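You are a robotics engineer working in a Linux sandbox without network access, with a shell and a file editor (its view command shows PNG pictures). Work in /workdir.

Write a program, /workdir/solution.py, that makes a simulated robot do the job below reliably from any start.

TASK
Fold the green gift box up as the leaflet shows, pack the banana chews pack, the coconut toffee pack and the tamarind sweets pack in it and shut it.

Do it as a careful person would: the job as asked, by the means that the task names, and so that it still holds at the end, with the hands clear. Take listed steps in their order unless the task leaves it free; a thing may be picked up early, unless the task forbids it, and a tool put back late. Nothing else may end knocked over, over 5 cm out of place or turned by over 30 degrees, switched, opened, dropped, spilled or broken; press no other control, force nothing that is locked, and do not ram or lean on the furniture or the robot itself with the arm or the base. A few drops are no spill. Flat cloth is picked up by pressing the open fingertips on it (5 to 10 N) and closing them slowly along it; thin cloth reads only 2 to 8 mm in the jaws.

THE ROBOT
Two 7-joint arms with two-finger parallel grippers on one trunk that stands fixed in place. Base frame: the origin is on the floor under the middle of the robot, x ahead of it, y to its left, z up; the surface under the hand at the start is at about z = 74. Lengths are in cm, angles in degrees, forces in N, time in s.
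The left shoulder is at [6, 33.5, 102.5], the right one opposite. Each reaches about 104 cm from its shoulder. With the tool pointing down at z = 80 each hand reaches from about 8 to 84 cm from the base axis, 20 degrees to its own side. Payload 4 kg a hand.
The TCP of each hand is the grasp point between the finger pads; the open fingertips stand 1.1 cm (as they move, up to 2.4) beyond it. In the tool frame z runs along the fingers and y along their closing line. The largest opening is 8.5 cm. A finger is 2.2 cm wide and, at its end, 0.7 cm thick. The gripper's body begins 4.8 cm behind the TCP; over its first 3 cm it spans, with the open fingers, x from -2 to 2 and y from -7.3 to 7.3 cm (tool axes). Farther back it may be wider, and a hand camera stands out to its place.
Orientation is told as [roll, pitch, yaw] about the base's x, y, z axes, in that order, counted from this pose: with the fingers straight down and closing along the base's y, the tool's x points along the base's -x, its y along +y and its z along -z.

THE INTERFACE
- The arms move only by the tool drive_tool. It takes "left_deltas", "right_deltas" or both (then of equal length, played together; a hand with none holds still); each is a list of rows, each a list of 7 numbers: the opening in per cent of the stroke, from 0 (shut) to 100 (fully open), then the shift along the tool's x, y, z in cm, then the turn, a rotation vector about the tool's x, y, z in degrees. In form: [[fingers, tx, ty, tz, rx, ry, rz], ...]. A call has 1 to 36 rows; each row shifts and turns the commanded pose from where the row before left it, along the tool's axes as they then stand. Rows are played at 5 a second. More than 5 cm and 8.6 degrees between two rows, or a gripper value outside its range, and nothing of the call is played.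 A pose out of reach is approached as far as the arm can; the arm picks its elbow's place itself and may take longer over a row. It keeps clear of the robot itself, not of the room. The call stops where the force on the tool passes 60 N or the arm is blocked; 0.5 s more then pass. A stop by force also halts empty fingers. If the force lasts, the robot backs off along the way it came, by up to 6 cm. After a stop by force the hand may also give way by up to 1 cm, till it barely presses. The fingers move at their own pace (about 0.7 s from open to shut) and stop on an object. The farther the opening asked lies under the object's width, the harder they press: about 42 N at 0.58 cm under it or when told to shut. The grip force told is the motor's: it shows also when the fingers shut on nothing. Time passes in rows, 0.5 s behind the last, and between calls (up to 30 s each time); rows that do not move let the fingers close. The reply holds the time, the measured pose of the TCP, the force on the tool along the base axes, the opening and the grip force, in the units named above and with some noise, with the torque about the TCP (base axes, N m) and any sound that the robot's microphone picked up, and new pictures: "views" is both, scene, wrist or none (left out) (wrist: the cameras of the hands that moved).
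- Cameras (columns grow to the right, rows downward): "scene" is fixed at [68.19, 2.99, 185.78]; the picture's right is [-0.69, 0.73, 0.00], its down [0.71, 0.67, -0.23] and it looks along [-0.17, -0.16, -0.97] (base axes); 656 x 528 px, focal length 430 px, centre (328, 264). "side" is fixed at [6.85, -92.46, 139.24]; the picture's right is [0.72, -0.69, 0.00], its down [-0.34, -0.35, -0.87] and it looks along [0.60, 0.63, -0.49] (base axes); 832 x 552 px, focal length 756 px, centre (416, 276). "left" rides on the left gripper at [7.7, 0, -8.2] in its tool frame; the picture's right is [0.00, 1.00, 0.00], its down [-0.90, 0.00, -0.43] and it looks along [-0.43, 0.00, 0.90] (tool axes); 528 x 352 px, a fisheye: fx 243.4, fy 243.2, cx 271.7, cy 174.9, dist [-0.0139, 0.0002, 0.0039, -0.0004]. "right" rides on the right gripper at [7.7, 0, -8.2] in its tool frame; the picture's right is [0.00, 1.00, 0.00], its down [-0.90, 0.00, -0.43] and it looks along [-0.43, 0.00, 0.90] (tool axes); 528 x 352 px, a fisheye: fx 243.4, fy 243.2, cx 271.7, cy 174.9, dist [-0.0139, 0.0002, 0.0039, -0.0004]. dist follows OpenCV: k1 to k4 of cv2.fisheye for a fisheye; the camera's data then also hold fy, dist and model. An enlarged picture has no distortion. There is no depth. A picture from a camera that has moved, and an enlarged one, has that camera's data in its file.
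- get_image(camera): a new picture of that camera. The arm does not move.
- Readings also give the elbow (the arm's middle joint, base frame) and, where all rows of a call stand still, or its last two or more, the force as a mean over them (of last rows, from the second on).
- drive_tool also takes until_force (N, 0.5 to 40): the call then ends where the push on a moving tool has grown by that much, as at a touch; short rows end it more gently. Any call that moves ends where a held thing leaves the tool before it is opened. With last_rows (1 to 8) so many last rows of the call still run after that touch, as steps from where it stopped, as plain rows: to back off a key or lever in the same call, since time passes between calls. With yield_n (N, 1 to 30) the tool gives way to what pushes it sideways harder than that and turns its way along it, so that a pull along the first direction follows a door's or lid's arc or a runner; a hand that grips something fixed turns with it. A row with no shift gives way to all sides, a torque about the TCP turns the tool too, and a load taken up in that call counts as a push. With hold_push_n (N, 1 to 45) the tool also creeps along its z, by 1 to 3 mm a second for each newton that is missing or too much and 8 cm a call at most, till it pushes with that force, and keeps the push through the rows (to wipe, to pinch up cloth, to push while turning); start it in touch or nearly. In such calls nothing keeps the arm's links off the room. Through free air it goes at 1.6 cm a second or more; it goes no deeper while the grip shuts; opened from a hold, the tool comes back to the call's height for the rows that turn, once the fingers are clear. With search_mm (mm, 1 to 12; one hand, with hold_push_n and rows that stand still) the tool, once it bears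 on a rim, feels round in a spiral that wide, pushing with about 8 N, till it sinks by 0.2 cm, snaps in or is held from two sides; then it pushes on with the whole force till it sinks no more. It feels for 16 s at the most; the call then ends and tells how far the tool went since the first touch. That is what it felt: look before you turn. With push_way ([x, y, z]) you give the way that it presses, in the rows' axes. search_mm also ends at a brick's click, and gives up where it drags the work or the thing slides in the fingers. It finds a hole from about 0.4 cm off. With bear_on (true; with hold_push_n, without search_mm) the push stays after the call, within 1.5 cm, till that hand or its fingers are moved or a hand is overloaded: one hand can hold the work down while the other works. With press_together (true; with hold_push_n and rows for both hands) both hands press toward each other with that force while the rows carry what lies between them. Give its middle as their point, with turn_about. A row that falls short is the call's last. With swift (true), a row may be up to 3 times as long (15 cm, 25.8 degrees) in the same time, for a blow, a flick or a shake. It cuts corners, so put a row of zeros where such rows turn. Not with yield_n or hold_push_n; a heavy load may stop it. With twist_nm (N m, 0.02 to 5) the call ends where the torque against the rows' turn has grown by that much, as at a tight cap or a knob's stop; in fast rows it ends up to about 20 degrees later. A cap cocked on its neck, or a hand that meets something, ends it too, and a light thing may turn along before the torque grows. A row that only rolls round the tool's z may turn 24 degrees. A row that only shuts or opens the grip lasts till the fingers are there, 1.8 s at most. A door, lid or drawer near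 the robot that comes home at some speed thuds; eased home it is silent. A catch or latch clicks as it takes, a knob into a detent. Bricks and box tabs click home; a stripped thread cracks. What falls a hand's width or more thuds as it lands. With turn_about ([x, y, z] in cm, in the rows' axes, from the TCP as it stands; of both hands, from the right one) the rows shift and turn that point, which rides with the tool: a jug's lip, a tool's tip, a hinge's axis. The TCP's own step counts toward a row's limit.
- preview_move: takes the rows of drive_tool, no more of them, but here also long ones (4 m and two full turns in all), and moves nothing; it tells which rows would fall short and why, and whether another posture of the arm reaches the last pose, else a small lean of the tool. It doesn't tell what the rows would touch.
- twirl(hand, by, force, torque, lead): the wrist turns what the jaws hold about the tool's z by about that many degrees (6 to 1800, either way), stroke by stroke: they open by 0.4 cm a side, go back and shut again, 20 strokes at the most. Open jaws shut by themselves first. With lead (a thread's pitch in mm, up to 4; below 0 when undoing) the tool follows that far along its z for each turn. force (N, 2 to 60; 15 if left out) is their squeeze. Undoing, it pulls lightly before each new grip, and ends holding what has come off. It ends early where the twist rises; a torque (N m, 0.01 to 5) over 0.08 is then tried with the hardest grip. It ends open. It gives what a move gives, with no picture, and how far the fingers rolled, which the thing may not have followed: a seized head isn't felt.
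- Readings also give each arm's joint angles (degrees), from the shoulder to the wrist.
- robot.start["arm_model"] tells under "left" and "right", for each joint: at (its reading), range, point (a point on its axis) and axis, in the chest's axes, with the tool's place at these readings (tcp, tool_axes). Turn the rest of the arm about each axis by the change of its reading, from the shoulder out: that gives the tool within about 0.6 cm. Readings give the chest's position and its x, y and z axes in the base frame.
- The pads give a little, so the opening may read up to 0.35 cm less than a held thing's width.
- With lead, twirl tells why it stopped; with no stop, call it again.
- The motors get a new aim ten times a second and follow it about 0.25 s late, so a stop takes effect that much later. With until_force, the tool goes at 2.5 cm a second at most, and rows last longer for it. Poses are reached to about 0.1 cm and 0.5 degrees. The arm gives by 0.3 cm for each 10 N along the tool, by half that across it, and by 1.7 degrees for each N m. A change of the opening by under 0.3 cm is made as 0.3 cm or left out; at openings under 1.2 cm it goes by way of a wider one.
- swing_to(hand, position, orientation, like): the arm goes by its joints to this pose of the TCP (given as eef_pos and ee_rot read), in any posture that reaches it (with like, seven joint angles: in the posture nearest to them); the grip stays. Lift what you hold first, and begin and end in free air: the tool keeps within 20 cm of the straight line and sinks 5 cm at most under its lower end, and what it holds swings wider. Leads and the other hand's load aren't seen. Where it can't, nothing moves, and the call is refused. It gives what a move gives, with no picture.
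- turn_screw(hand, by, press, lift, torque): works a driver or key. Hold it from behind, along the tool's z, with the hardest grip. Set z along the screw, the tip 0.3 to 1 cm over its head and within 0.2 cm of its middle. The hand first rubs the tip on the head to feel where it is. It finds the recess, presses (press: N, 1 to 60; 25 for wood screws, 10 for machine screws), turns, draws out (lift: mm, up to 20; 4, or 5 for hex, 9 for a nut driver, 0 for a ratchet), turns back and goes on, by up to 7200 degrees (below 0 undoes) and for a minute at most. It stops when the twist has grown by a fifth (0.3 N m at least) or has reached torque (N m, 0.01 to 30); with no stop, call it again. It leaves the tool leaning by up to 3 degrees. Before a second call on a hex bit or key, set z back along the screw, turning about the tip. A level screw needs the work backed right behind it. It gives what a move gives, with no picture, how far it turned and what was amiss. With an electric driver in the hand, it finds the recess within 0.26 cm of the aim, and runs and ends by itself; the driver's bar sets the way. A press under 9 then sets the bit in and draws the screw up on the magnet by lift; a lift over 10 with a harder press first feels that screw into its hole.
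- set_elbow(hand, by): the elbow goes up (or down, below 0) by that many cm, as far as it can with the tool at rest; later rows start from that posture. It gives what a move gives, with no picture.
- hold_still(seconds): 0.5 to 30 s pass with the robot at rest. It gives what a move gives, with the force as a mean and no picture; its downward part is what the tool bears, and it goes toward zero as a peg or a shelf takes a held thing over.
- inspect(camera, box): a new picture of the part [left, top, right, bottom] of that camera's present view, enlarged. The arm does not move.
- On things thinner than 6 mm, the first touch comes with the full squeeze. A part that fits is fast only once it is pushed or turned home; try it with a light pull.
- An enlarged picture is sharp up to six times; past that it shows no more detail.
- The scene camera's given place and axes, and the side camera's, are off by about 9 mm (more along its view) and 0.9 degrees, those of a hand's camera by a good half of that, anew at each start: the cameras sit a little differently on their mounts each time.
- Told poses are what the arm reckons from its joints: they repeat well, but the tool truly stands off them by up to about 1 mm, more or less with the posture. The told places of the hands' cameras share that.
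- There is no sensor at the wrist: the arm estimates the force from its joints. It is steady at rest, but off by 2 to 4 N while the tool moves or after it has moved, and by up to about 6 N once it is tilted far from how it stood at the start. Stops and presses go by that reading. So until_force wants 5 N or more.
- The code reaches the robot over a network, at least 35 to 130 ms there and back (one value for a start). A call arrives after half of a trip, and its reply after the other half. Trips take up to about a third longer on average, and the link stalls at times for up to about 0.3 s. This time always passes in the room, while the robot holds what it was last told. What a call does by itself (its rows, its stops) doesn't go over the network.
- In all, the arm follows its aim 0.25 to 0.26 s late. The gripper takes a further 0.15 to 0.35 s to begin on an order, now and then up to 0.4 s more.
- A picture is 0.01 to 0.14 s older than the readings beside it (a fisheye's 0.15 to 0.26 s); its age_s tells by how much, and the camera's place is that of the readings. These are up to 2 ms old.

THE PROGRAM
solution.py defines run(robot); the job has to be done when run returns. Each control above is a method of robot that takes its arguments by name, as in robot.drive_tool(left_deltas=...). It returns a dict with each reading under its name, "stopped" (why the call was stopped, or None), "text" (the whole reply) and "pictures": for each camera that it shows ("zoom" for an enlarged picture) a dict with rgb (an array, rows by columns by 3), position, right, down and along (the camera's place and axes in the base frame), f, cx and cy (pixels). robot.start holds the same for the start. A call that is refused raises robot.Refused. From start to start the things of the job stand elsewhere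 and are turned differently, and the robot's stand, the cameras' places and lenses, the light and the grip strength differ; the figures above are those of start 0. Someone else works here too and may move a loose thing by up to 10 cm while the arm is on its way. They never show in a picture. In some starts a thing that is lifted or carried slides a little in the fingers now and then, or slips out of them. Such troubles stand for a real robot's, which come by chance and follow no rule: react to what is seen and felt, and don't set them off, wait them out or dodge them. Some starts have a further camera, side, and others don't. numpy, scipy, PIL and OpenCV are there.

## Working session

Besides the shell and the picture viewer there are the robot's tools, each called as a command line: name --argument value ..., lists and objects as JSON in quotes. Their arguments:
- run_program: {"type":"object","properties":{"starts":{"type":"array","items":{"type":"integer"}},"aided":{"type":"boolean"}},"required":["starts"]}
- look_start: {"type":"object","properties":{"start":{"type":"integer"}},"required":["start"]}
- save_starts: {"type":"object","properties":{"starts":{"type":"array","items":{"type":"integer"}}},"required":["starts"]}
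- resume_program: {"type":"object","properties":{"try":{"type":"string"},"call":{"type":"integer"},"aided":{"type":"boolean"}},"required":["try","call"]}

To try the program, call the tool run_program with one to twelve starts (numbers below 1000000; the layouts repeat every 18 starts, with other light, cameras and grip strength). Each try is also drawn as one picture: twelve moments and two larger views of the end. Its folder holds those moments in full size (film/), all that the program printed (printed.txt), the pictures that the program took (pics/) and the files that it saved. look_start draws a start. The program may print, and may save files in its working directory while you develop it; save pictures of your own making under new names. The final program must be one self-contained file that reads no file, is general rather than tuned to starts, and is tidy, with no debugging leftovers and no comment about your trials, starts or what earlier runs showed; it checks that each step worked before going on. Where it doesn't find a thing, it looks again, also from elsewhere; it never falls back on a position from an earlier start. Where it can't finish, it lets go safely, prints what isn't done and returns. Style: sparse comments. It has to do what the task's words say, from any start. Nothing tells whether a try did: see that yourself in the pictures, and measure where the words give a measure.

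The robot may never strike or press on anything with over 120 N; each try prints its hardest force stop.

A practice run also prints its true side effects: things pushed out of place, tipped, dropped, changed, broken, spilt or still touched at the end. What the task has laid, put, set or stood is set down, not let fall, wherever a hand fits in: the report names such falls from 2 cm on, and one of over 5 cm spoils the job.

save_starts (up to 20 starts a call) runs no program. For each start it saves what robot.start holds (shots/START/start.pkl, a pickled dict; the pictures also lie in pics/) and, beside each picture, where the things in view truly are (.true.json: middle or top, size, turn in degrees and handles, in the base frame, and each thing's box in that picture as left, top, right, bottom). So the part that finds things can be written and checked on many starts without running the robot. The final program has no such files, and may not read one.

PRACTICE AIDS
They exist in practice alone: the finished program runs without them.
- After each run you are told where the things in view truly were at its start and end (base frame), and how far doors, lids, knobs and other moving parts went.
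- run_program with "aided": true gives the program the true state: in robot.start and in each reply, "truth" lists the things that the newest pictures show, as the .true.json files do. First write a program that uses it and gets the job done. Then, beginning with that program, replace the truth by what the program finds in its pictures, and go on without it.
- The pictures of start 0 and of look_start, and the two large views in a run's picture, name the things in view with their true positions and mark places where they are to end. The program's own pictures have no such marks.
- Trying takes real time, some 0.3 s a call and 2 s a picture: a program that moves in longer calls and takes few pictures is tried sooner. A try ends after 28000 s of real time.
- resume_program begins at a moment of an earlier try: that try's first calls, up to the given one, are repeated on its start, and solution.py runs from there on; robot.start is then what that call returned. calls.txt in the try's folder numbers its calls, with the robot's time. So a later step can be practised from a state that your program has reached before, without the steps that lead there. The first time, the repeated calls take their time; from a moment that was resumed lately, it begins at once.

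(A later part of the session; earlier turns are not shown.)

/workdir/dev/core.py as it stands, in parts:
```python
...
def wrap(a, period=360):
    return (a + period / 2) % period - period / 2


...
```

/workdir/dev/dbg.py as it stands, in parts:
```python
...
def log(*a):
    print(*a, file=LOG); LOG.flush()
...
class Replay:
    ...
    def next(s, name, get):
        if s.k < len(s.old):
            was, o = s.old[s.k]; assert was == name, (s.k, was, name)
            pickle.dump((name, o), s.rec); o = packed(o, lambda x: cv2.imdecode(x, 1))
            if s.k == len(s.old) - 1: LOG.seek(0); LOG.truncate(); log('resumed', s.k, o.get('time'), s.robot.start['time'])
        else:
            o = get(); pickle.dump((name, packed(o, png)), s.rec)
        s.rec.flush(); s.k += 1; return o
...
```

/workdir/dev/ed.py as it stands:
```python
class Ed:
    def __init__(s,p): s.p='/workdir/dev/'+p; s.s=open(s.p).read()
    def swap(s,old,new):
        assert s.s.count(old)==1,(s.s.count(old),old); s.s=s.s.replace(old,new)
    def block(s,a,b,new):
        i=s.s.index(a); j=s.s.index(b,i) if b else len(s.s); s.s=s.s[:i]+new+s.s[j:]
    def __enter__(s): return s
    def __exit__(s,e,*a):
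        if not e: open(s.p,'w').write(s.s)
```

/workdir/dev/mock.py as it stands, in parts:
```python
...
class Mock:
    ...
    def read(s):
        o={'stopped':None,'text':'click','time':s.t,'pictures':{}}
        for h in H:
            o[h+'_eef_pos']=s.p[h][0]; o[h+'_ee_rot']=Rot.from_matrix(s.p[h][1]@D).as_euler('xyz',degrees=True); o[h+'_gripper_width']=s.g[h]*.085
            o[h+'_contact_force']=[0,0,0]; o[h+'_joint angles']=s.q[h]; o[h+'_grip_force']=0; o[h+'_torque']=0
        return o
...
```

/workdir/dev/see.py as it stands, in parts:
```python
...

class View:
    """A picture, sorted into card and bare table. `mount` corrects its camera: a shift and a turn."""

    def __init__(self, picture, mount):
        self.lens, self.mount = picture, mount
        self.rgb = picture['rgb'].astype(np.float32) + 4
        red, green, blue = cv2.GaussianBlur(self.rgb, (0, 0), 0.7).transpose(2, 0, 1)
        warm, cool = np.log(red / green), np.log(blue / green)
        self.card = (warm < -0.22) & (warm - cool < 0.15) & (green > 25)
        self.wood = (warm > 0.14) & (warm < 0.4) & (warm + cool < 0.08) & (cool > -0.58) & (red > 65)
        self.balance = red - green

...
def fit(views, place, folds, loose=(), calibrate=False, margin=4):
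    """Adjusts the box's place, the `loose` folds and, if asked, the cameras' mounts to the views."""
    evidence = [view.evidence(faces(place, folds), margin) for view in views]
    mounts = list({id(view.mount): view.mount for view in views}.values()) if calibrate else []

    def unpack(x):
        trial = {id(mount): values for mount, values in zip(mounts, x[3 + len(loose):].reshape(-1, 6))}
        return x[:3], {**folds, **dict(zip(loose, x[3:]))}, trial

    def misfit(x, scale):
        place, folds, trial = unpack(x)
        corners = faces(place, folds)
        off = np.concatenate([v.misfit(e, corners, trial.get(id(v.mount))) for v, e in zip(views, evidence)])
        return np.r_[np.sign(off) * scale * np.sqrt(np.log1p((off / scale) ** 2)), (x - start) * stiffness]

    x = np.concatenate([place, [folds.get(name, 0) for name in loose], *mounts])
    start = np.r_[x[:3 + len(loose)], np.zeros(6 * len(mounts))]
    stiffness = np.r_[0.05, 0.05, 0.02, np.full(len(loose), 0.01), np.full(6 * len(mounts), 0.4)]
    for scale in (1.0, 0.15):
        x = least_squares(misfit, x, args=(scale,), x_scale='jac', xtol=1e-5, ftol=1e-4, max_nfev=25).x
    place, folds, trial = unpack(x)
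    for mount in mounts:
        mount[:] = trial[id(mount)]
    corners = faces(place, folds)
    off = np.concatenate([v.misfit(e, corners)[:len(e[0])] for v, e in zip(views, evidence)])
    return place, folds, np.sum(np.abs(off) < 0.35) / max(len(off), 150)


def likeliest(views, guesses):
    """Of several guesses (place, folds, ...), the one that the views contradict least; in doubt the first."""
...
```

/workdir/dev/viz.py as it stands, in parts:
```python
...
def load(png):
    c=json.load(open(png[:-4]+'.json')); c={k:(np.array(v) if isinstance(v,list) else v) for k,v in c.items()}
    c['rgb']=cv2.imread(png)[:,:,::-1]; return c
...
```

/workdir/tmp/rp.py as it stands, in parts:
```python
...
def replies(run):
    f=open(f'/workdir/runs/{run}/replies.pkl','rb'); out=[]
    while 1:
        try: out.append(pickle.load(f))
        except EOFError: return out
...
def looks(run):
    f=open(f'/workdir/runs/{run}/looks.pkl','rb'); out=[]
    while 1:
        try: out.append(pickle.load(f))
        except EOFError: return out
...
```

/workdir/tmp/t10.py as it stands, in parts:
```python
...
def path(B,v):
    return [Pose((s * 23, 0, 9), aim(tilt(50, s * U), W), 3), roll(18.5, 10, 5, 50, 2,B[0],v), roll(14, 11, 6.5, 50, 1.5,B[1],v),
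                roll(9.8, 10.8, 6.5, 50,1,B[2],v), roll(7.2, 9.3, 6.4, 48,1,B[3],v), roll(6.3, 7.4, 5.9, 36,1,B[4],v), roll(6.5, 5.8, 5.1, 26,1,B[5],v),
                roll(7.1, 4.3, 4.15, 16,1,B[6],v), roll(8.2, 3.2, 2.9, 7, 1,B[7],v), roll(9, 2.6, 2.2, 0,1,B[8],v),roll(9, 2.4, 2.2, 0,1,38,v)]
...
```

View /workdir/tmp/m.png

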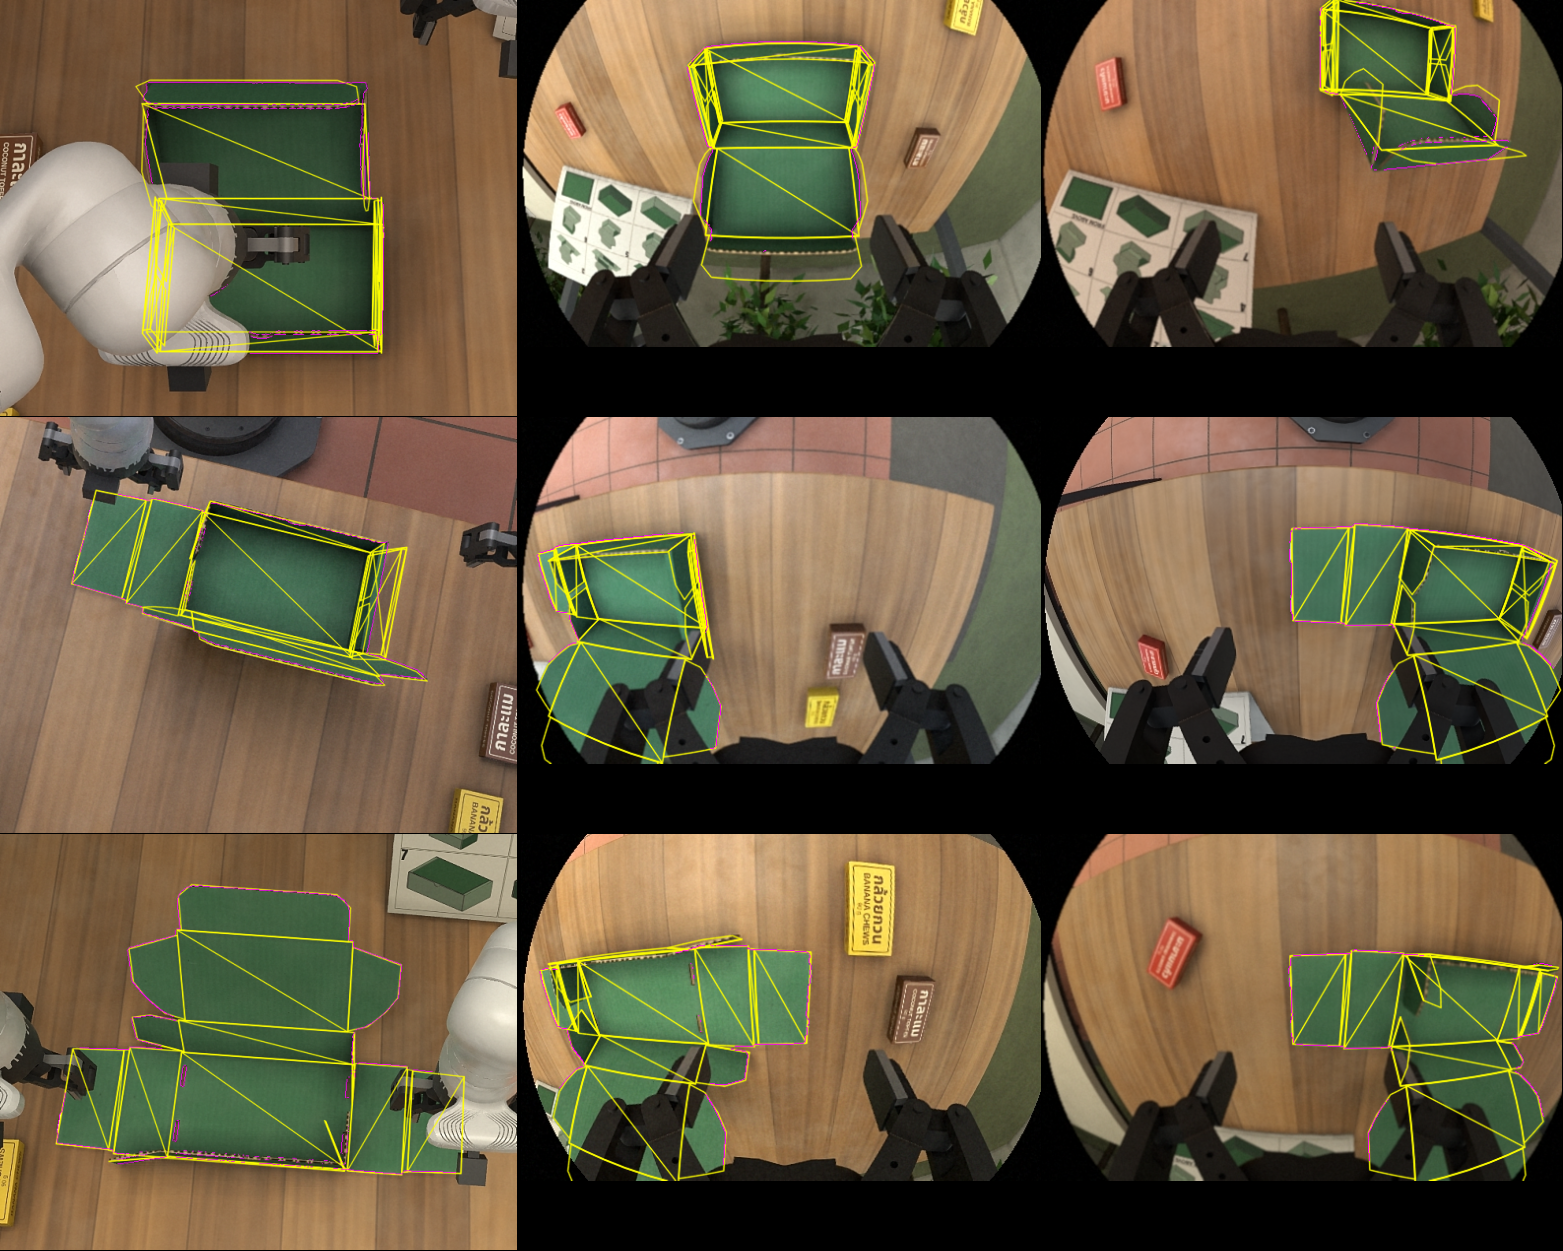

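```bash
cd /workdir; cat dev/env.py; cat > tmp/mkset.py <<'EOF'
# collects look cases from runs -> tmp/cases.pkl (meta only; views read from looks.pkl)
import sys,re,glob,pickle,numpy as np
sys.path.insert(0,'/workdir/tmp'); from rp import looks
cases=[]
for d in sorted(glob.glob('/workdir/runs/04[89]_start*')):
    run=d.split('/')[-1]; Ls={L['n']:L for L in looks(run)}; step=None; place=None; clicked=False; locked={}; true={}; lastn=-9; fresh=False
    for l in open(d+'/log.txt'):
        if 'STEP' in l: step=l.split('STEP ')[1].strip(); fresh=True; clicked=False
        if 'NOT DONE' in l: fresh=True
        if 'click' in l: clicked=True
        m=re.match(r'#(\d+) LOOK',l)
        if not m: continue
        n=int(m[1]); L=Ls[n]
        if not L['loose']: place=L['place']; continue
        again=n-lastn==3; lastn=n
        if again: place=L['place']; continue
        lo=L['loose']; e={}
        if fresh:
            s=next((k[1] for k in lo if isinstance(k,tuple)),0)
            e={'raise the back wall':{'back':87,'lid':-19,('wing',-1):0,('back ear',-1):-33,('back ear',1):-33},
               'raise the front wall':{'front':84,('front ear',-1):-16,('front ear',1):0},
               'turn the ears in':{('front ear',s):88,('back ear',s):88},'raise a side':{('outer',s):48,('inner',s):30},
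               'roll a side in':{('outer',s):90,('top',s):90,('inner',s):90},'crease the wings':{('wing',-1):64,('wing',1):64},
               'fold the wings in':{('wing',-1):92,('wing',1):92},'crease the tuck flap':{'tuck':76,'lid':-28},'stand the lid up':{'lid':-5},'shut the lid':{'lid':90,'tuck':90}}[step]
            if step=='roll a side in' and clicked:
                locked={**locked,**{(k,s):90 for k in('top','inner','front ear','back ear','outer')},'front':90,'back':90}
        true={**true,**L['true']}
        cases.append(dict(run=run,n=n,step=step if fresh else 'stow',expected=e,locked=dict(locked),place=place,before=L['before'],true=L['true'],true_place=L['true_place'],old=(L['place'],L['folds']),views=L['views']))
        fresh=False; place=L['place']
pickle.dump(cases,open('/workdir/tmp/cases.pkl','wb')); print(len(cases))
import collections; print(collections.Counter(c['step'] for c in cases))
T=collections.defaultdict(list)
for c in cases:
    for k in list(c['expected'])+['front','back','lid']:
        if k in c['true']: T[c['step'],k].append(round(c['true'][k]))
for k,v in T.items(): print(k,*sorted(v))
EOF
python3 tmp/mkset.py; ls -la tmp/cases.pkl; free -g | head -2
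```

```text
import sys,time,pickle; sys.path.insert(0,'/workdir/dev')
from viz import *
for f in ('core','see','plan'): exec(compile(open(f'/workdir/dev/{f}.py').read(),f,'exec'))
np.set_printoptions(precision=2,suppress=True,linewidth=200)
               total        used        free      shared  buff/cache   available
Mem:               3           0           3           0           0           3Traceback (most recent call last):
  File "/workdir/tmp/mkset.py", line 20, in <module>
    e={'raise the back wall':{'back':87,'lid':-19,('wing',-1):0,('back ear',-1):-33,('back ear',1):-33},
      ~~~~~~~~~~~~~~~~~~~~~~~~~~~~~~~~~~~~~~~~~~~~~~~~~~~~~~~~~~~~~~~~~~~~~~~~~~~~~~~~~~~~~~~~~~~~~~~~~~
    ...<2 lines>...
       'roll a side in':{('outer',s):90,('top',s):90,('inner',s):90},'crease the wings':{('wing',-1):64,('wing',1):64},
       ~~~~~~~~~~~~~~~~~~~~~~~~~~~~~~~~~~~~~~~~~~~~~~~~~~~~~~~~~~~~~~~~~~~~~~~~~~~~~~~~~~~~~~~~~~~~~~~~~~~~~~~~~~~~~~~~
       'fold the wings in':{('wing',-1):92,('wing',1):92},'crease the tuck flap':{'tuck':76,'lid':-28},'stand the lid up':{'lid':-5},'shut the lid':{'lid':90,'tuck':90}}[step]
       ~~~~~~~~~~~~~~~~~~~~~~~~~~~~~~~~~~~~~~~~~~~~~~~~~~~~~~~~~~~~~~~~~~~~~~~~~~~~~~~~~~~~~~~~~~~~~~~~~~~~~~~~~~~~~~~~~~~~~~~~~~~~~~~~~~~~~~~~~~~~~~~~~~~~~~~~~~~~~~~~~~^^^^^^
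KeyError: 'lock a side'
ls: cannot access 'tmp/cases.pkl': No such file or directory
```

```bash
cd /workdir; grep -h STEP runs/048_start4/log.txt | tr '\n' ';'; sed -i "s/step=l.split('STEP ')\[1\].strip();/step=l.split('STEP ')[1].strip().replace('lock a side','roll a side in');/" tmp/mkset.py; python3 tmp/mkset.py; ls -la tmp/cases.pkl
```

```text
#60 STEP raise the back wall;#81 STEP raise the front wall;#102 STEP turn the ears in;#116 STEP turn the ears in;#130 STEP raise a side;#148 STEP lock a side;#170 STEP raise a side;#188 STEP lock a side;#207 STEP crease the wings;#222 STEP fold the wings in;#231 STEP crease the tuck flap;#308 STEP stand the lid up;#317 STEP shut the lid;Traceback (most recent call last):
  File "/workdir/tmp/mkset.py", line 8, in <module>
    if 'STEP' in l: step=l.split('STEP ')[1].strip().replace('lock a side','roll a side in'); fresh=True; clicked=False
                         ~~~~~~~~~~~~~~~~^^^
IndexError: list index out of range
ls: cannot access 'tmp/cases.pkl': No such file or directory
```

```bash
cd /workdir; sed -i "s/if 'STEP' in l: step/if re.match(r'#\\\\d+ STEP ',l): step/" tmp/mkset.py; python3 tmp/mkset.py; ls -la tmp/cases.pkl
```

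```text
252
Counter({'stow': 68, 'roll a side in': 32, 'turn the ears in': 31, 'raise a side': 30, 'raise the back wall': 15, 'raise the front wall': 15, 'crease the wings': 15, 'fold the wings in': 15, 'crease the tuck flap': 15, 'stand the lid up': 9, 'shut the lid': 7})
('raise the back wall', ('wing', -1)) 4 4 4 4 4 4 4 4 4 4 4 4 4 4 4
('raise the back wall', ('back ear', -1)) -34 -32 -30 -28 -28 -27 -25 -21 -16 -15 -14 -14 -12 -11
('raise the front wall', ('front ear', -1)) -17 -17 -17 -17 -16 -16 -16 -16 -15 -15 -15 -13 -13 -13 -13
('raise the front wall', ('front ear', 1)) 2 2 2 2 2 2 2 2 2 2 2 2 2 2 2
('turn the ears in', ('front ear', 1)) 88 89 89 89 89 89 89 89 89 90 90 90 90 90 90 92
('turn the ears in', ('back ear', 1)) 86 86 87 87 87 87 87 87 87 87 88 88 88 88 88 88
('turn the ears in', ('front ear', -1)) 82 82 82 83 84 88 88 89 89 89 89 89 90 90 90
('turn the ears in', ('back ear', -1)) 86 86 86 86 86 86 87 87 88 88 88
('raise a side', ('outer', -1)) 42 47 47 48 48 48 48 48 48 48 48 48 48 49 49
('raise a side', ('inner', -1)) 30 31 31 31 32 32 32 32 32 32 33 35 35 38 54
('roll a side in', ('outer', -1)) 90 90 90 90 90 90 90 90 90 90 90 90 90 90 90 90
('roll a side in', ('top', -1)) 89 90 90 90 90 90 90 92 92 92 92 92 93 93 93 93
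('roll a side in', ('inner', -1)) 86 86 86 86 87 87 87 88 88 89 89 89 90 90 90 90
('raise a side', ('outer', 1)) 46 46 47 47 47 48 48 48 48 48 48 48 48 48 48
('raise a side', ('inner', 1)) 31 31 32 32 32 32 33 33 34 35 35 36 37 38 40
('roll a side in', ('outer', 1)) 90 90 90 90 90 90 90 90 90 90 90 90 90 90 90 90
('roll a side in', ('top', 1)) 85 86 86 87 87 88 88 88 88 88 88 88 88 89 89 90
('roll a side in', ('inner', 1)) 90 90 90 91 91 91 91 91 91 92 92 92 93 93 93 94
('crease the wings', ('wing', -1)) -1 59 61 62 63 64 64 64 64 65 65 65 65 66 66
('crease the wings', ('wing', 1)) 52 58 60 61 63 63 63 64 64 64 64 64 64 65 65
('crease the wings', 'front') 89 89 90 90 90 90 90 90 90 91 91 91 91 91 91
('crease the wings', 'lid') -19 -17 -17 -16 -16 -15 -15 -14 -14 -14 -10 -9 -9 -9 2
('fold the wings in', ('wing', -1)) 87 92 92 92 92 92 93 93 93 93 94 94 96 100 100
('fold the wings in', ('wing', 1)) 68 68 91 91 92 92 93 93 94 94 94 94 96 96 98
('fold the wings in', 'front') 89 89 90 90 90 90 90 90 90 91 91 91 91 91 91
('fold the wings in', 'lid') -21 -19 -19 -19 -18 -17 -16 -16 -15 -14 -12 -11 -10 4 8
('crease the tuck flap', 'tuck') 67 76 76 76 76 76 76 77 77 77 77 77 77 77 78
('crease the tuck flap', 'lid') -29 -29 -29 -29 -29 -29 -28 -28 -28 -28 -28 -28 -28 -28 -28 -28 -28 -28 -28 -28 -28 -28 -28 -28 -27 -27 -27 -27 -27 -27
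('crease the tuck flap', 'front') 90 90 90 90 90 90 90 90 90 90 90 90 90 91 91
('stand the lid up', 'lid') -29 -29 -29 -29 -9 -9 -9 -9 -8 -8 -6 -6 -6 -6 -6 -6 -5 -5
('stand the lid up', 'front') 90 90 90 90 90 90 90 90 91
('raise the back wall', ('back ear', 1)) -24
('fold the wings in', 'back') 91 91
('stand the lid up', 'back') 91
-rw-r--r-- 1 agent agent 255109302 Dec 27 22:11 tmp/cases.pkl
```

```bash
cd /workdir; cp dev/see.py dev/old/see_049.py; cat > /tmp/e.py <<'EOF'
import sys; sys.path.insert(0, '/workdir/dev')
from ed import Ed
with Ed('see.py') as e:
    e.swap("""        self.card = (warm < -0.22) & (warm - cool < 0.15) & (green > 25)
        self.wood = (warm > 0.14) & (warm < 0.4) & (warm + cool < 0.08) & (cool > -0.58) & (red > 65)
""", """        self.card = solid((warm < -0.22) & (warm - cool < 0.15) & (green > 25))
        self.wood = solid((warm > 0.14) & (warm < 0.4) & (warm + cool < 0.08) & (cool > -0.58) & (red > 65))
""")
    e.swap("""class View:
""", """def solid(mask):
    \"\"\"The mask without thin parts, such as the card's brown cut edges or leaves.\"\"\"
    return mask & (cv2.blur(mask.astype(np.float32), (9, 9)) > 0.55)


class View:
""")
    e.swap("np.full(len(loose), 0.01)", "np.full(len(loose), STIFF)")
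EOF
python3 /tmp/e.py
cat > tmp/t11.py <<'EOF'
import os,sys; os.environ['OMP_NUM_THREADS']=os.environ['OPENBLAS_NUM_THREADS']='1'
exec(open('/workdir/dev/env.py').read())
cv2.setNumThreads(1)
import multiprocessing as mp
STIFF=float(sys.argv[1]); MODE=sys.argv[2]
C=pickle.load(open('/workdir/tmp/cases.pkl','rb'))
SH=lambda k:(k if isinstance(k,str) else 'LR'[k[1]>0]+k[0])
def one(i):
    c=C[i]; src=C[i-1] if MODE=='undone' else c
    if MODE=='undone' and (not c['expected'] or src['run']!=c['run'] or src['step']==c['step']): return None
    locked=src['locked']; t=time.time()
    views=[View(dict(v,rgb=cv2.imdecode(v['rgb'],1)),m) for v,m in src['views']]; e=c['expected']
    loose=[n for n in {**e,'front':0,'back':0,'lid':0} if n not in locked]
    shapes=[{**c['before'],**ch,**locked} for ch in ([e,{}] if e else [{}])]
    place,folds,q=likeliest(views,[fit(views,c['place'],sh,loose) for sh in shapes])
    d=src['true_place']-place; d[2]=wrap(d[2]); err={k:(folds[k],src['true'][k]) for k in loose if k in src['true']}
    return i,d,err,q,{k:folds[k] for k in loose},time.time()-t
if __name__=='__main__':
    idx=[i for i,c in enumerate(C) if not (c['run']=='049_start3' and c['n']>245) and (len(sys.argv)<4 or any(k in c['step'] for k in sys.argv[3].split(',')))]
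    with mp.Pool(2) as p: R=[r for r in p.map(one,idx,4) if r]
    pickle.dump(R,open(f'/workdir/tmp/t11_{MODE}.pkl','wb'))
    D=np.abs([r[1] for r in R]); print('n',len(R),'mean',D.mean(0),'max',D.max(0),'t',np.mean([r[5] for r in R]),'q',np.percentile([r[3] for r in R],(0,2,10,50)))
    for i,d,err,q,f,_ in R:
        bad=np.abs(d[:2]).max()>0.35 or abs(d[2])>1 or any(abs(a-b)>9 for a,b in err.values()) or q<0.7
        if bad: print(C[i]['run'],C[i]['n'],C[i]['step'],d,f'q{q:.2f}',*[f'{SH(k)}{a:.0f}'+(f'/{err[k][1]:.0f}' if k in err else '') for k,a in f.items()])
EOF
time python3 tmp/t11.py 0.01 done
```

```text
n 250 mean [0.07 0.06 0.19] max [0.23 0.21 0.58] t 1.262619047164917 q [0.59 0.85 0.91 1.  ]
049_start2 235 crease the wings [-0.13 -0.02 -0.41] q0.59 Lwing52/65 Rwing62/63 lid-27/-9
real	2m39.840s
user	4m55.200s
sys	0m1.873s
```

```bash
cd /workdir; cat > tmp/t12.py <<'EOF'
import pickle,collections,sys
C=pickle.load(open('/workdir/tmp/cases.pkl','rb')); R=pickle.load(open(f'/workdir/tmp/t11_{sys.argv[1]}.pkl','rb'))
T=collections.defaultdict(list)
for i,d,err,q,f,_ in R:
    for k,a in f.items():
        if k in C[i]['expected'] or k=='lid': T[C[i]['step'],k if isinstance(k,str) else k[0]].append(round(a))
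for k,v in T.items(): v.sort(); print(k,*(v if len(v)<11 else v[:5]+['..',v[len(v)//2],'..']+v[-5:]))
EOF
python3 tmp/t12.py done; time python3 tmp/t11.py 0.03 undone | head -30;  python3 tmp/t12.py undone
```

```text
('raise the back wall', 'back') 82 83 83 83 84 .. 86 .. 86 87 87 87 87
('raise the back wall', 'lid') -20 -19 -18 -18 -18 .. -17 .. -15 -15 -15 -12 -11
('raise the back wall', 'wing') 1 1 2 2 2 .. 3 .. 4 4 4 4 4
('raise the back wall', 'back ear') -35 -35 -35 -34 -32 .. -24 .. -14 -12 -12 -12 -11
('raise the front wall', 'front') 74 77 81 82 82 .. 85 .. 86 86 86 86 114
('raise the front wall', 'front ear') -21 -16 -16 -15 -15 .. -4 .. 1 2 2 2 2
('raise the front wall', 'lid') -19 -19 -18 -18 -18 .. -18 .. -15 -15 -15 -12 -11
('turn the ears in', 'front ear') 81 82 83 83 84 .. 87 .. 89 89 89 90 92
('turn the ears in', 'back ear') 87 87 87 87 87 .. 90 .. 91 91 92 95 95
('turn the ears in', 'lid') -20 -20 -19 -19 -19 .. -17 .. -13 -12 -12 -11 -11
('raise a side', 'outer') 43 43 44 45 45 .. 48 .. 48 49 50 50 50
('raise a side', 'inner') 31 31 31 32 32 .. 35 .. 42 42 42 47 57
('raise a side', 'lid') -29 -26 -23 -22 -22 .. -18 .. -13 -13 -13 -12 -11
('roll a side in', 'lid') -23 -23 -22 -22 -22 .. -18 .. -14 -13 -11 -11 -10
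('crease the wings', 'wing') -2 52 52 56 56 .. 63 .. 65 65 65 65 66
('crease the wings', 'lid') -27 -17 -16 -15 -15 .. -14 .. -13 -13 -10 -8 1
('fold the wings in', 'wing') 87 89 90 90 91 .. 93 .. 94 95 95 95 96
('fold the wings in', 'lid') -19 -18 -18 -18 -18 .. -15 .. -14 -14 -13 -12 -11
('crease the tuck flap', 'tuck') 66 71 72 74 74 .. 76 .. 77 77 77 78 79
('crease the tuck flap', 'lid') -29 -29 -28 -28 -28 .. -28 .. -27 -27 -27 -26 -26
('stow', 'lid') -29 -29 -29 -29 -29 .. -28 .. -26 -26 -26 -26 -26
('stand the lid up', 'lid') -28 -28 -8 -7 -6 -4 -4 -3 -3
('shut the lid', 'lid') 90 112 116 116 118 119 123
('shut the lid', 'tuck') 90 90 90 90 90 90 90
n 145 mean [0.07 0.06 0.18] max [0.23 0.15 0.52] t 1.7157238779396846 q [0.81 0.86 0.92 1.  ]
048_start13 344 shut the lid [-0.09  0.09  0.22] q0.93 lid-3/-6 tuck60/76
048_start4 326 shut the lid [-0.14 -0.09  0.47] q0.89 lid-3/-5 tuck61/76
049_start3 227 crease the wings [ 0.04 -0.12 -0.22] q0.81 Lwing24/4 Rwing59/52 lid-32
('raise the front wall', 'front') 0 0 1 1 1 .. 2 .. 3 3 3 5 9
('raise the front wall', 'front ear') -4 -4 -1 -1 -1 .. 0 .. 1 1 1 1 1
('raise the front wall', 'lid') -19 -19 -18 -18 -17 .. -17 .. -15 -15 -15 -12 -11
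('turn the ears in', 'front ear') -4 -3 0 0 0 .. 0 .. 1 1 1 1 2
('turn the ears in', 'back ear') -35 -34 -31 -29 -28 .. -24 .. -15 -14 -14 -12 -11
('turn the ears in', 'lid') -19 -19 -18 -18 -18 .. -17 .. -15 -15 -14 -12 -11
('raise a side', 'outer') -3 -3 -2 -2 -2 .. -1 .. 0 0 0 0 0
('raise a side', 'inner') -1 -1 0 1 1 .. 3 .. 5 5 5 6 6
('raise a side', 'lid') -30 -26 -23 -22 -22 .. -18 .. -14 -13 -11 -11 -11
('roll a side in', 'outer') 43 43 44 45 45 .. 47 .. 48 49 49 49 49
('roll a side in', 'top') -1 -1 0 0 0 .. 3 .. 6 7 8 9 9
('roll a side in', 'inner') 23 25 27 28 28 .. 32 .. 39 40 41 45 57
('roll a side in', 'lid') -23 -22 -22 -21 -21 .. -17 .. -13 -13 -13 -12 -11
('crease the wings', 'wing') 0 0 0 0 0 .. 3 .. 23 24 42 46 59
('crease the wings', 'lid') -32 -23 -21 -20 -20 .. -18 .. -17 -16 -15 -14 -11
('fold the wings in', 'wing') 56 57 57 58 60 .. 63 .. 65 65 65 66 66
('fold the wings in', 'lid') -17 -16 -15 -15 -15 .. -14 .. -14 -13 -13 -10 -8
('crease the tuck flap', 'tuck') -3 -2 -1 0 0 .. 0 .. 0 1 1 2 3
('crease the tuck flap', 'lid') -19 -18 -18 -18 -18 .. -15 .. -14 -14 -13 -12 -11
('stand the lid up', 'lid') -29 -28 -28 -28 -28 -27 -27 -26
('shut the lid', 'lid') -7 -7 -6 -4 -4 -3 -3
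('shut the lid', 'tuck') 60 61 67 69 76 77 77
real	2m5.386s
user	3m55.577s
sys	0m1.305s
```

```bash
cd /workdir; time python3 tmp/t11.py 0.04 done "front wall,wings,raise a side,shut,stand,ears" | head -30;  python3 tmp/t12.py done
```

```text
n 120 mean [0.07 0.06 0.17] max [0.23 0.16 0.51] t 2.0446329136689503 q [0.6  0.87 0.92 1.  ]
049_start2 235 crease the wings [-0.13 -0.03 -0.41] q0.60 Lwing57/65 Rwing63/63 lid-27/-9
('raise the front wall', 'front') 77 79 82 82 82 .. 85 .. 86 86 86 86 87
('raise the front wall', 'front ear') -16 -16 -15 -15 -15 .. -4 .. 1 1 1 1 2
('raise the front wall', 'lid') -19 -19 -18 -18 -18 .. -17 .. -15 -15 -15 -12 -11
('turn the ears in', 'front ear') 84 87 88 88 88 .. 88 .. 88 88 88 88 89
('turn the ears in', 'back ear') 87 87 87 87 87 .. 90 .. 91 91 92 94 94
('turn the ears in', 'lid') -20 -20 -19 -19 -19 .. -17 .. -13 -12 -12 -11 -11
('raise a side', 'outer') 43 44 45 46 46 .. 48 .. 49 49 50 50 50
('raise a side', 'inner') 31 31 31 32 32 .. 35 .. 39 41 42 46 56
('raise a side', 'lid') -29 -26 -23 -22 -22 .. -18 .. -13 -13 -13 -12 -11
('crease the wings', 'wing') -1 52 56 56 57 .. 63 .. 65 65 65 65 66
('crease the wings', 'lid') -27 -17 -16 -15 -15 .. -14 .. -13 -13 -10 -8 1
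('fold the wings in', 'wing') 88 89 90 90 91 .. 93 .. 94 95 95 95 96
('fold the wings in', 'lid') -19 -18 -18 -18 -18 .. -15 .. -14 -14 -13 -12 -11
('stand the lid up', 'lid') -28 -28 -8 -7 -6 -4 -4 -3 -3
('shut the lid', 'lid') 90 92 95 96 100 104 106
('shut the lid', 'tuck') 90 90 90 90 90 90 90
real	2m3.812s
user	3m54.234s
sys	0m1.245s
```

```bash
cd /workdir; cat > tmp/moves.py <<'EOF'
import sys,glob,numpy as np
sys.path.insert(0,'/workdir/tmp'); from rp import replies
for d in sorted(sum((glob.glob(f'/workdir/runs/{p}*') for p in sys.argv[1:]),[])):
    run=d.split('/')[-1]
    try: R=replies(run)
    except Exception: continue
    last={}; out=[]; held=-1
    for n,(name,o) in enumerate(R):
        if any(4.3<o.get(h+'_gripper_width',0)<5.2 and o.get(h+'_grip_force',0)>10 for h in('left','right')): held=n
        for t in o.get('truth',[]):
            if t['name'].endswith('pack'):
                k=t['name'][:6]; c=np.array(t['centre'])
                if k in last and np.linalg.norm(c-last[k][1])>1.5 and held<last[k][0]-1: out.append(f'{k} #{last[k][0]}-{n} t{o["time"]:.0f} {np.round(last[k][1][:2])}->{np.round(c[:2])} yaw{last[k][2]:.0f}->{t["yaw"]:.0f}')
                last[k]=(n,c,t['yaw'])
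    print(run,*out)
EOF
python3 tmp/moves.py 04
```

```text
040_start16 banana #232-233 t626 [49. 12.]->[50. 12.] yaw180->180 coconu #232-233 t626 [49. -1.]->[50. -1.] yaw-3->-3 tamari #232-233 t626 [49.  5.]->[50.  5.] yaw-2->-2 banana #233-234 t627 [50. 12.]->[53. 11.] yaw180->178 coconu #233-234 t627 [50. -1.]->[52. -2.] yaw-3->-4 tamari #233-234 t627 [50.  5.]->[53.  5.] yaw-2->-4 banana #234-235 t632 [53. 11.]->[51. 12.] yaw178->-178 coconu #234-235 t632 [52. -2.]->[50. -1.] yaw-4->0 tamari #234-235 t632 [53.  5.]->[51.  5.] yaw-4->0 banana #242-243 t650 [50. 11.]->[50. 18.] yaw-176->179 coconu #242-243 t650 [50. -2.]->[49.  6.] yaw3->-2 tamari #242-243 t650 [50.  5.]->[49. 12.] yaw3->-2 banana #243-244 t653 [50. 18.]->[45. 29.] yaw179->180 coconu #243-244 t653 [49.  6.]->[44. 16.] yaw-2->-1 tamari #243-244 t653 [49. 12.]->[44. 22.] yaw-2->-1
041_start16
042_start16 banana #230-231 t625 [50. 11.]->[45. 11.] yaw-177->-177 coconu #230-231 t625 [50. -2.]->[46. -2.] yaw0->0 tamari #230-231 t625 [50.  5.]->[46.  5.] yaw2->2 banana #232-233 t629 [44. 11.]->[40. 10.] yaw-176->-175 coconu #232-233 t629 [45. -2.]->[40. -2.] yaw1->1 tamari #232-233 t629 [45.  5.]->[40.  4.] yaw2->3 banana #233-234 t631 [40. 10.]->[37. 10.] yaw-175->-176 coconu #233-234 t631 [40. -2.]->[37. -2.] yaw1->0 tamari #233-234 t631 [40.  4.]->[37.  4.] yaw3->2 banana #234-235 t632 [37. 10.]->[35. 10.] yaw-176->-177 coconu #234-235 t632 [37. -2.]->[35. -2.] yaw0->0 tamari #234-235 t632 [37.  4.]->[35.  4.] yaw2->1 banana #236-237 t639 [35. 10.]->[32. 10.] yaw-177->-177 coconu #236-237 t639 [35. -2.]->[32. -2.] yaw0->-1 tamari #236-237 t639 [35.  4.]->[32.  4.] yaw1->1 banana #238-239 t642 [32. 10.]->[29. 11.] yaw-177->-179 coconu #238-239 t642 [32. -2.]->[28. -2.] yaw-1->-5 tamari #238-239 t642 [32.  4.]->[29.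  5.] yaw1->-2 banana #246-247 t670 [29. 11.]->[29. 14.] yaw-179->-164 coconu #246-247 t670 [28. -2.]->[32.  1.] yaw-5->9 tamari #246-247 t670 [29.  5.]->[31.  8.] yaw-2->12
043_start16
044_start16
046_start1 banana #222-223 t620 [37. 47.]->[43. 47.] yaw105->101 banana #223-224 t621 [43. 47.]->[47. 47.] yaw101->101 banana #238-239 t649 [51. 14.]->[51.  9.] yaw1->0 banana #239-240 t651 [51.  9.]->[52. 12.] yaw0->-2
046_start9
047_start10
047_start11
047_start12 banana #8-9 t30 [36. 22.]->[42. 20.] yaw22->21 banana #9-10 t32 [42. 20.]->[45. 19.] yaw21->21
047_start13
047_start14
047_start2
047_start3
047_start4
047_start5
047_start6
047_start7
047_start8
048_start12
048_start13 banana #8-9 t41 [48. 35.]->[44. 40.] yaw81->92
048_start2
048_start4
048_start6
048_start9
049_start0
049_start1
049_start10
049_start11
049_start12 banana #20-21 t63 [36. 22.]->[41. 18.] yaw22->24
049_start14
049_start2
049_start3 banana #257-258 t741 [39. 42.]->[38. 47.] yaw1->45 coconu #257-258 t741 [52. 49.]->[52. 52.] yaw0->11
049_start5 banana #249-250 t717 [36. 36.]->[36. 27.] yaw1->1
049_start6
049_start7
049_start8
```

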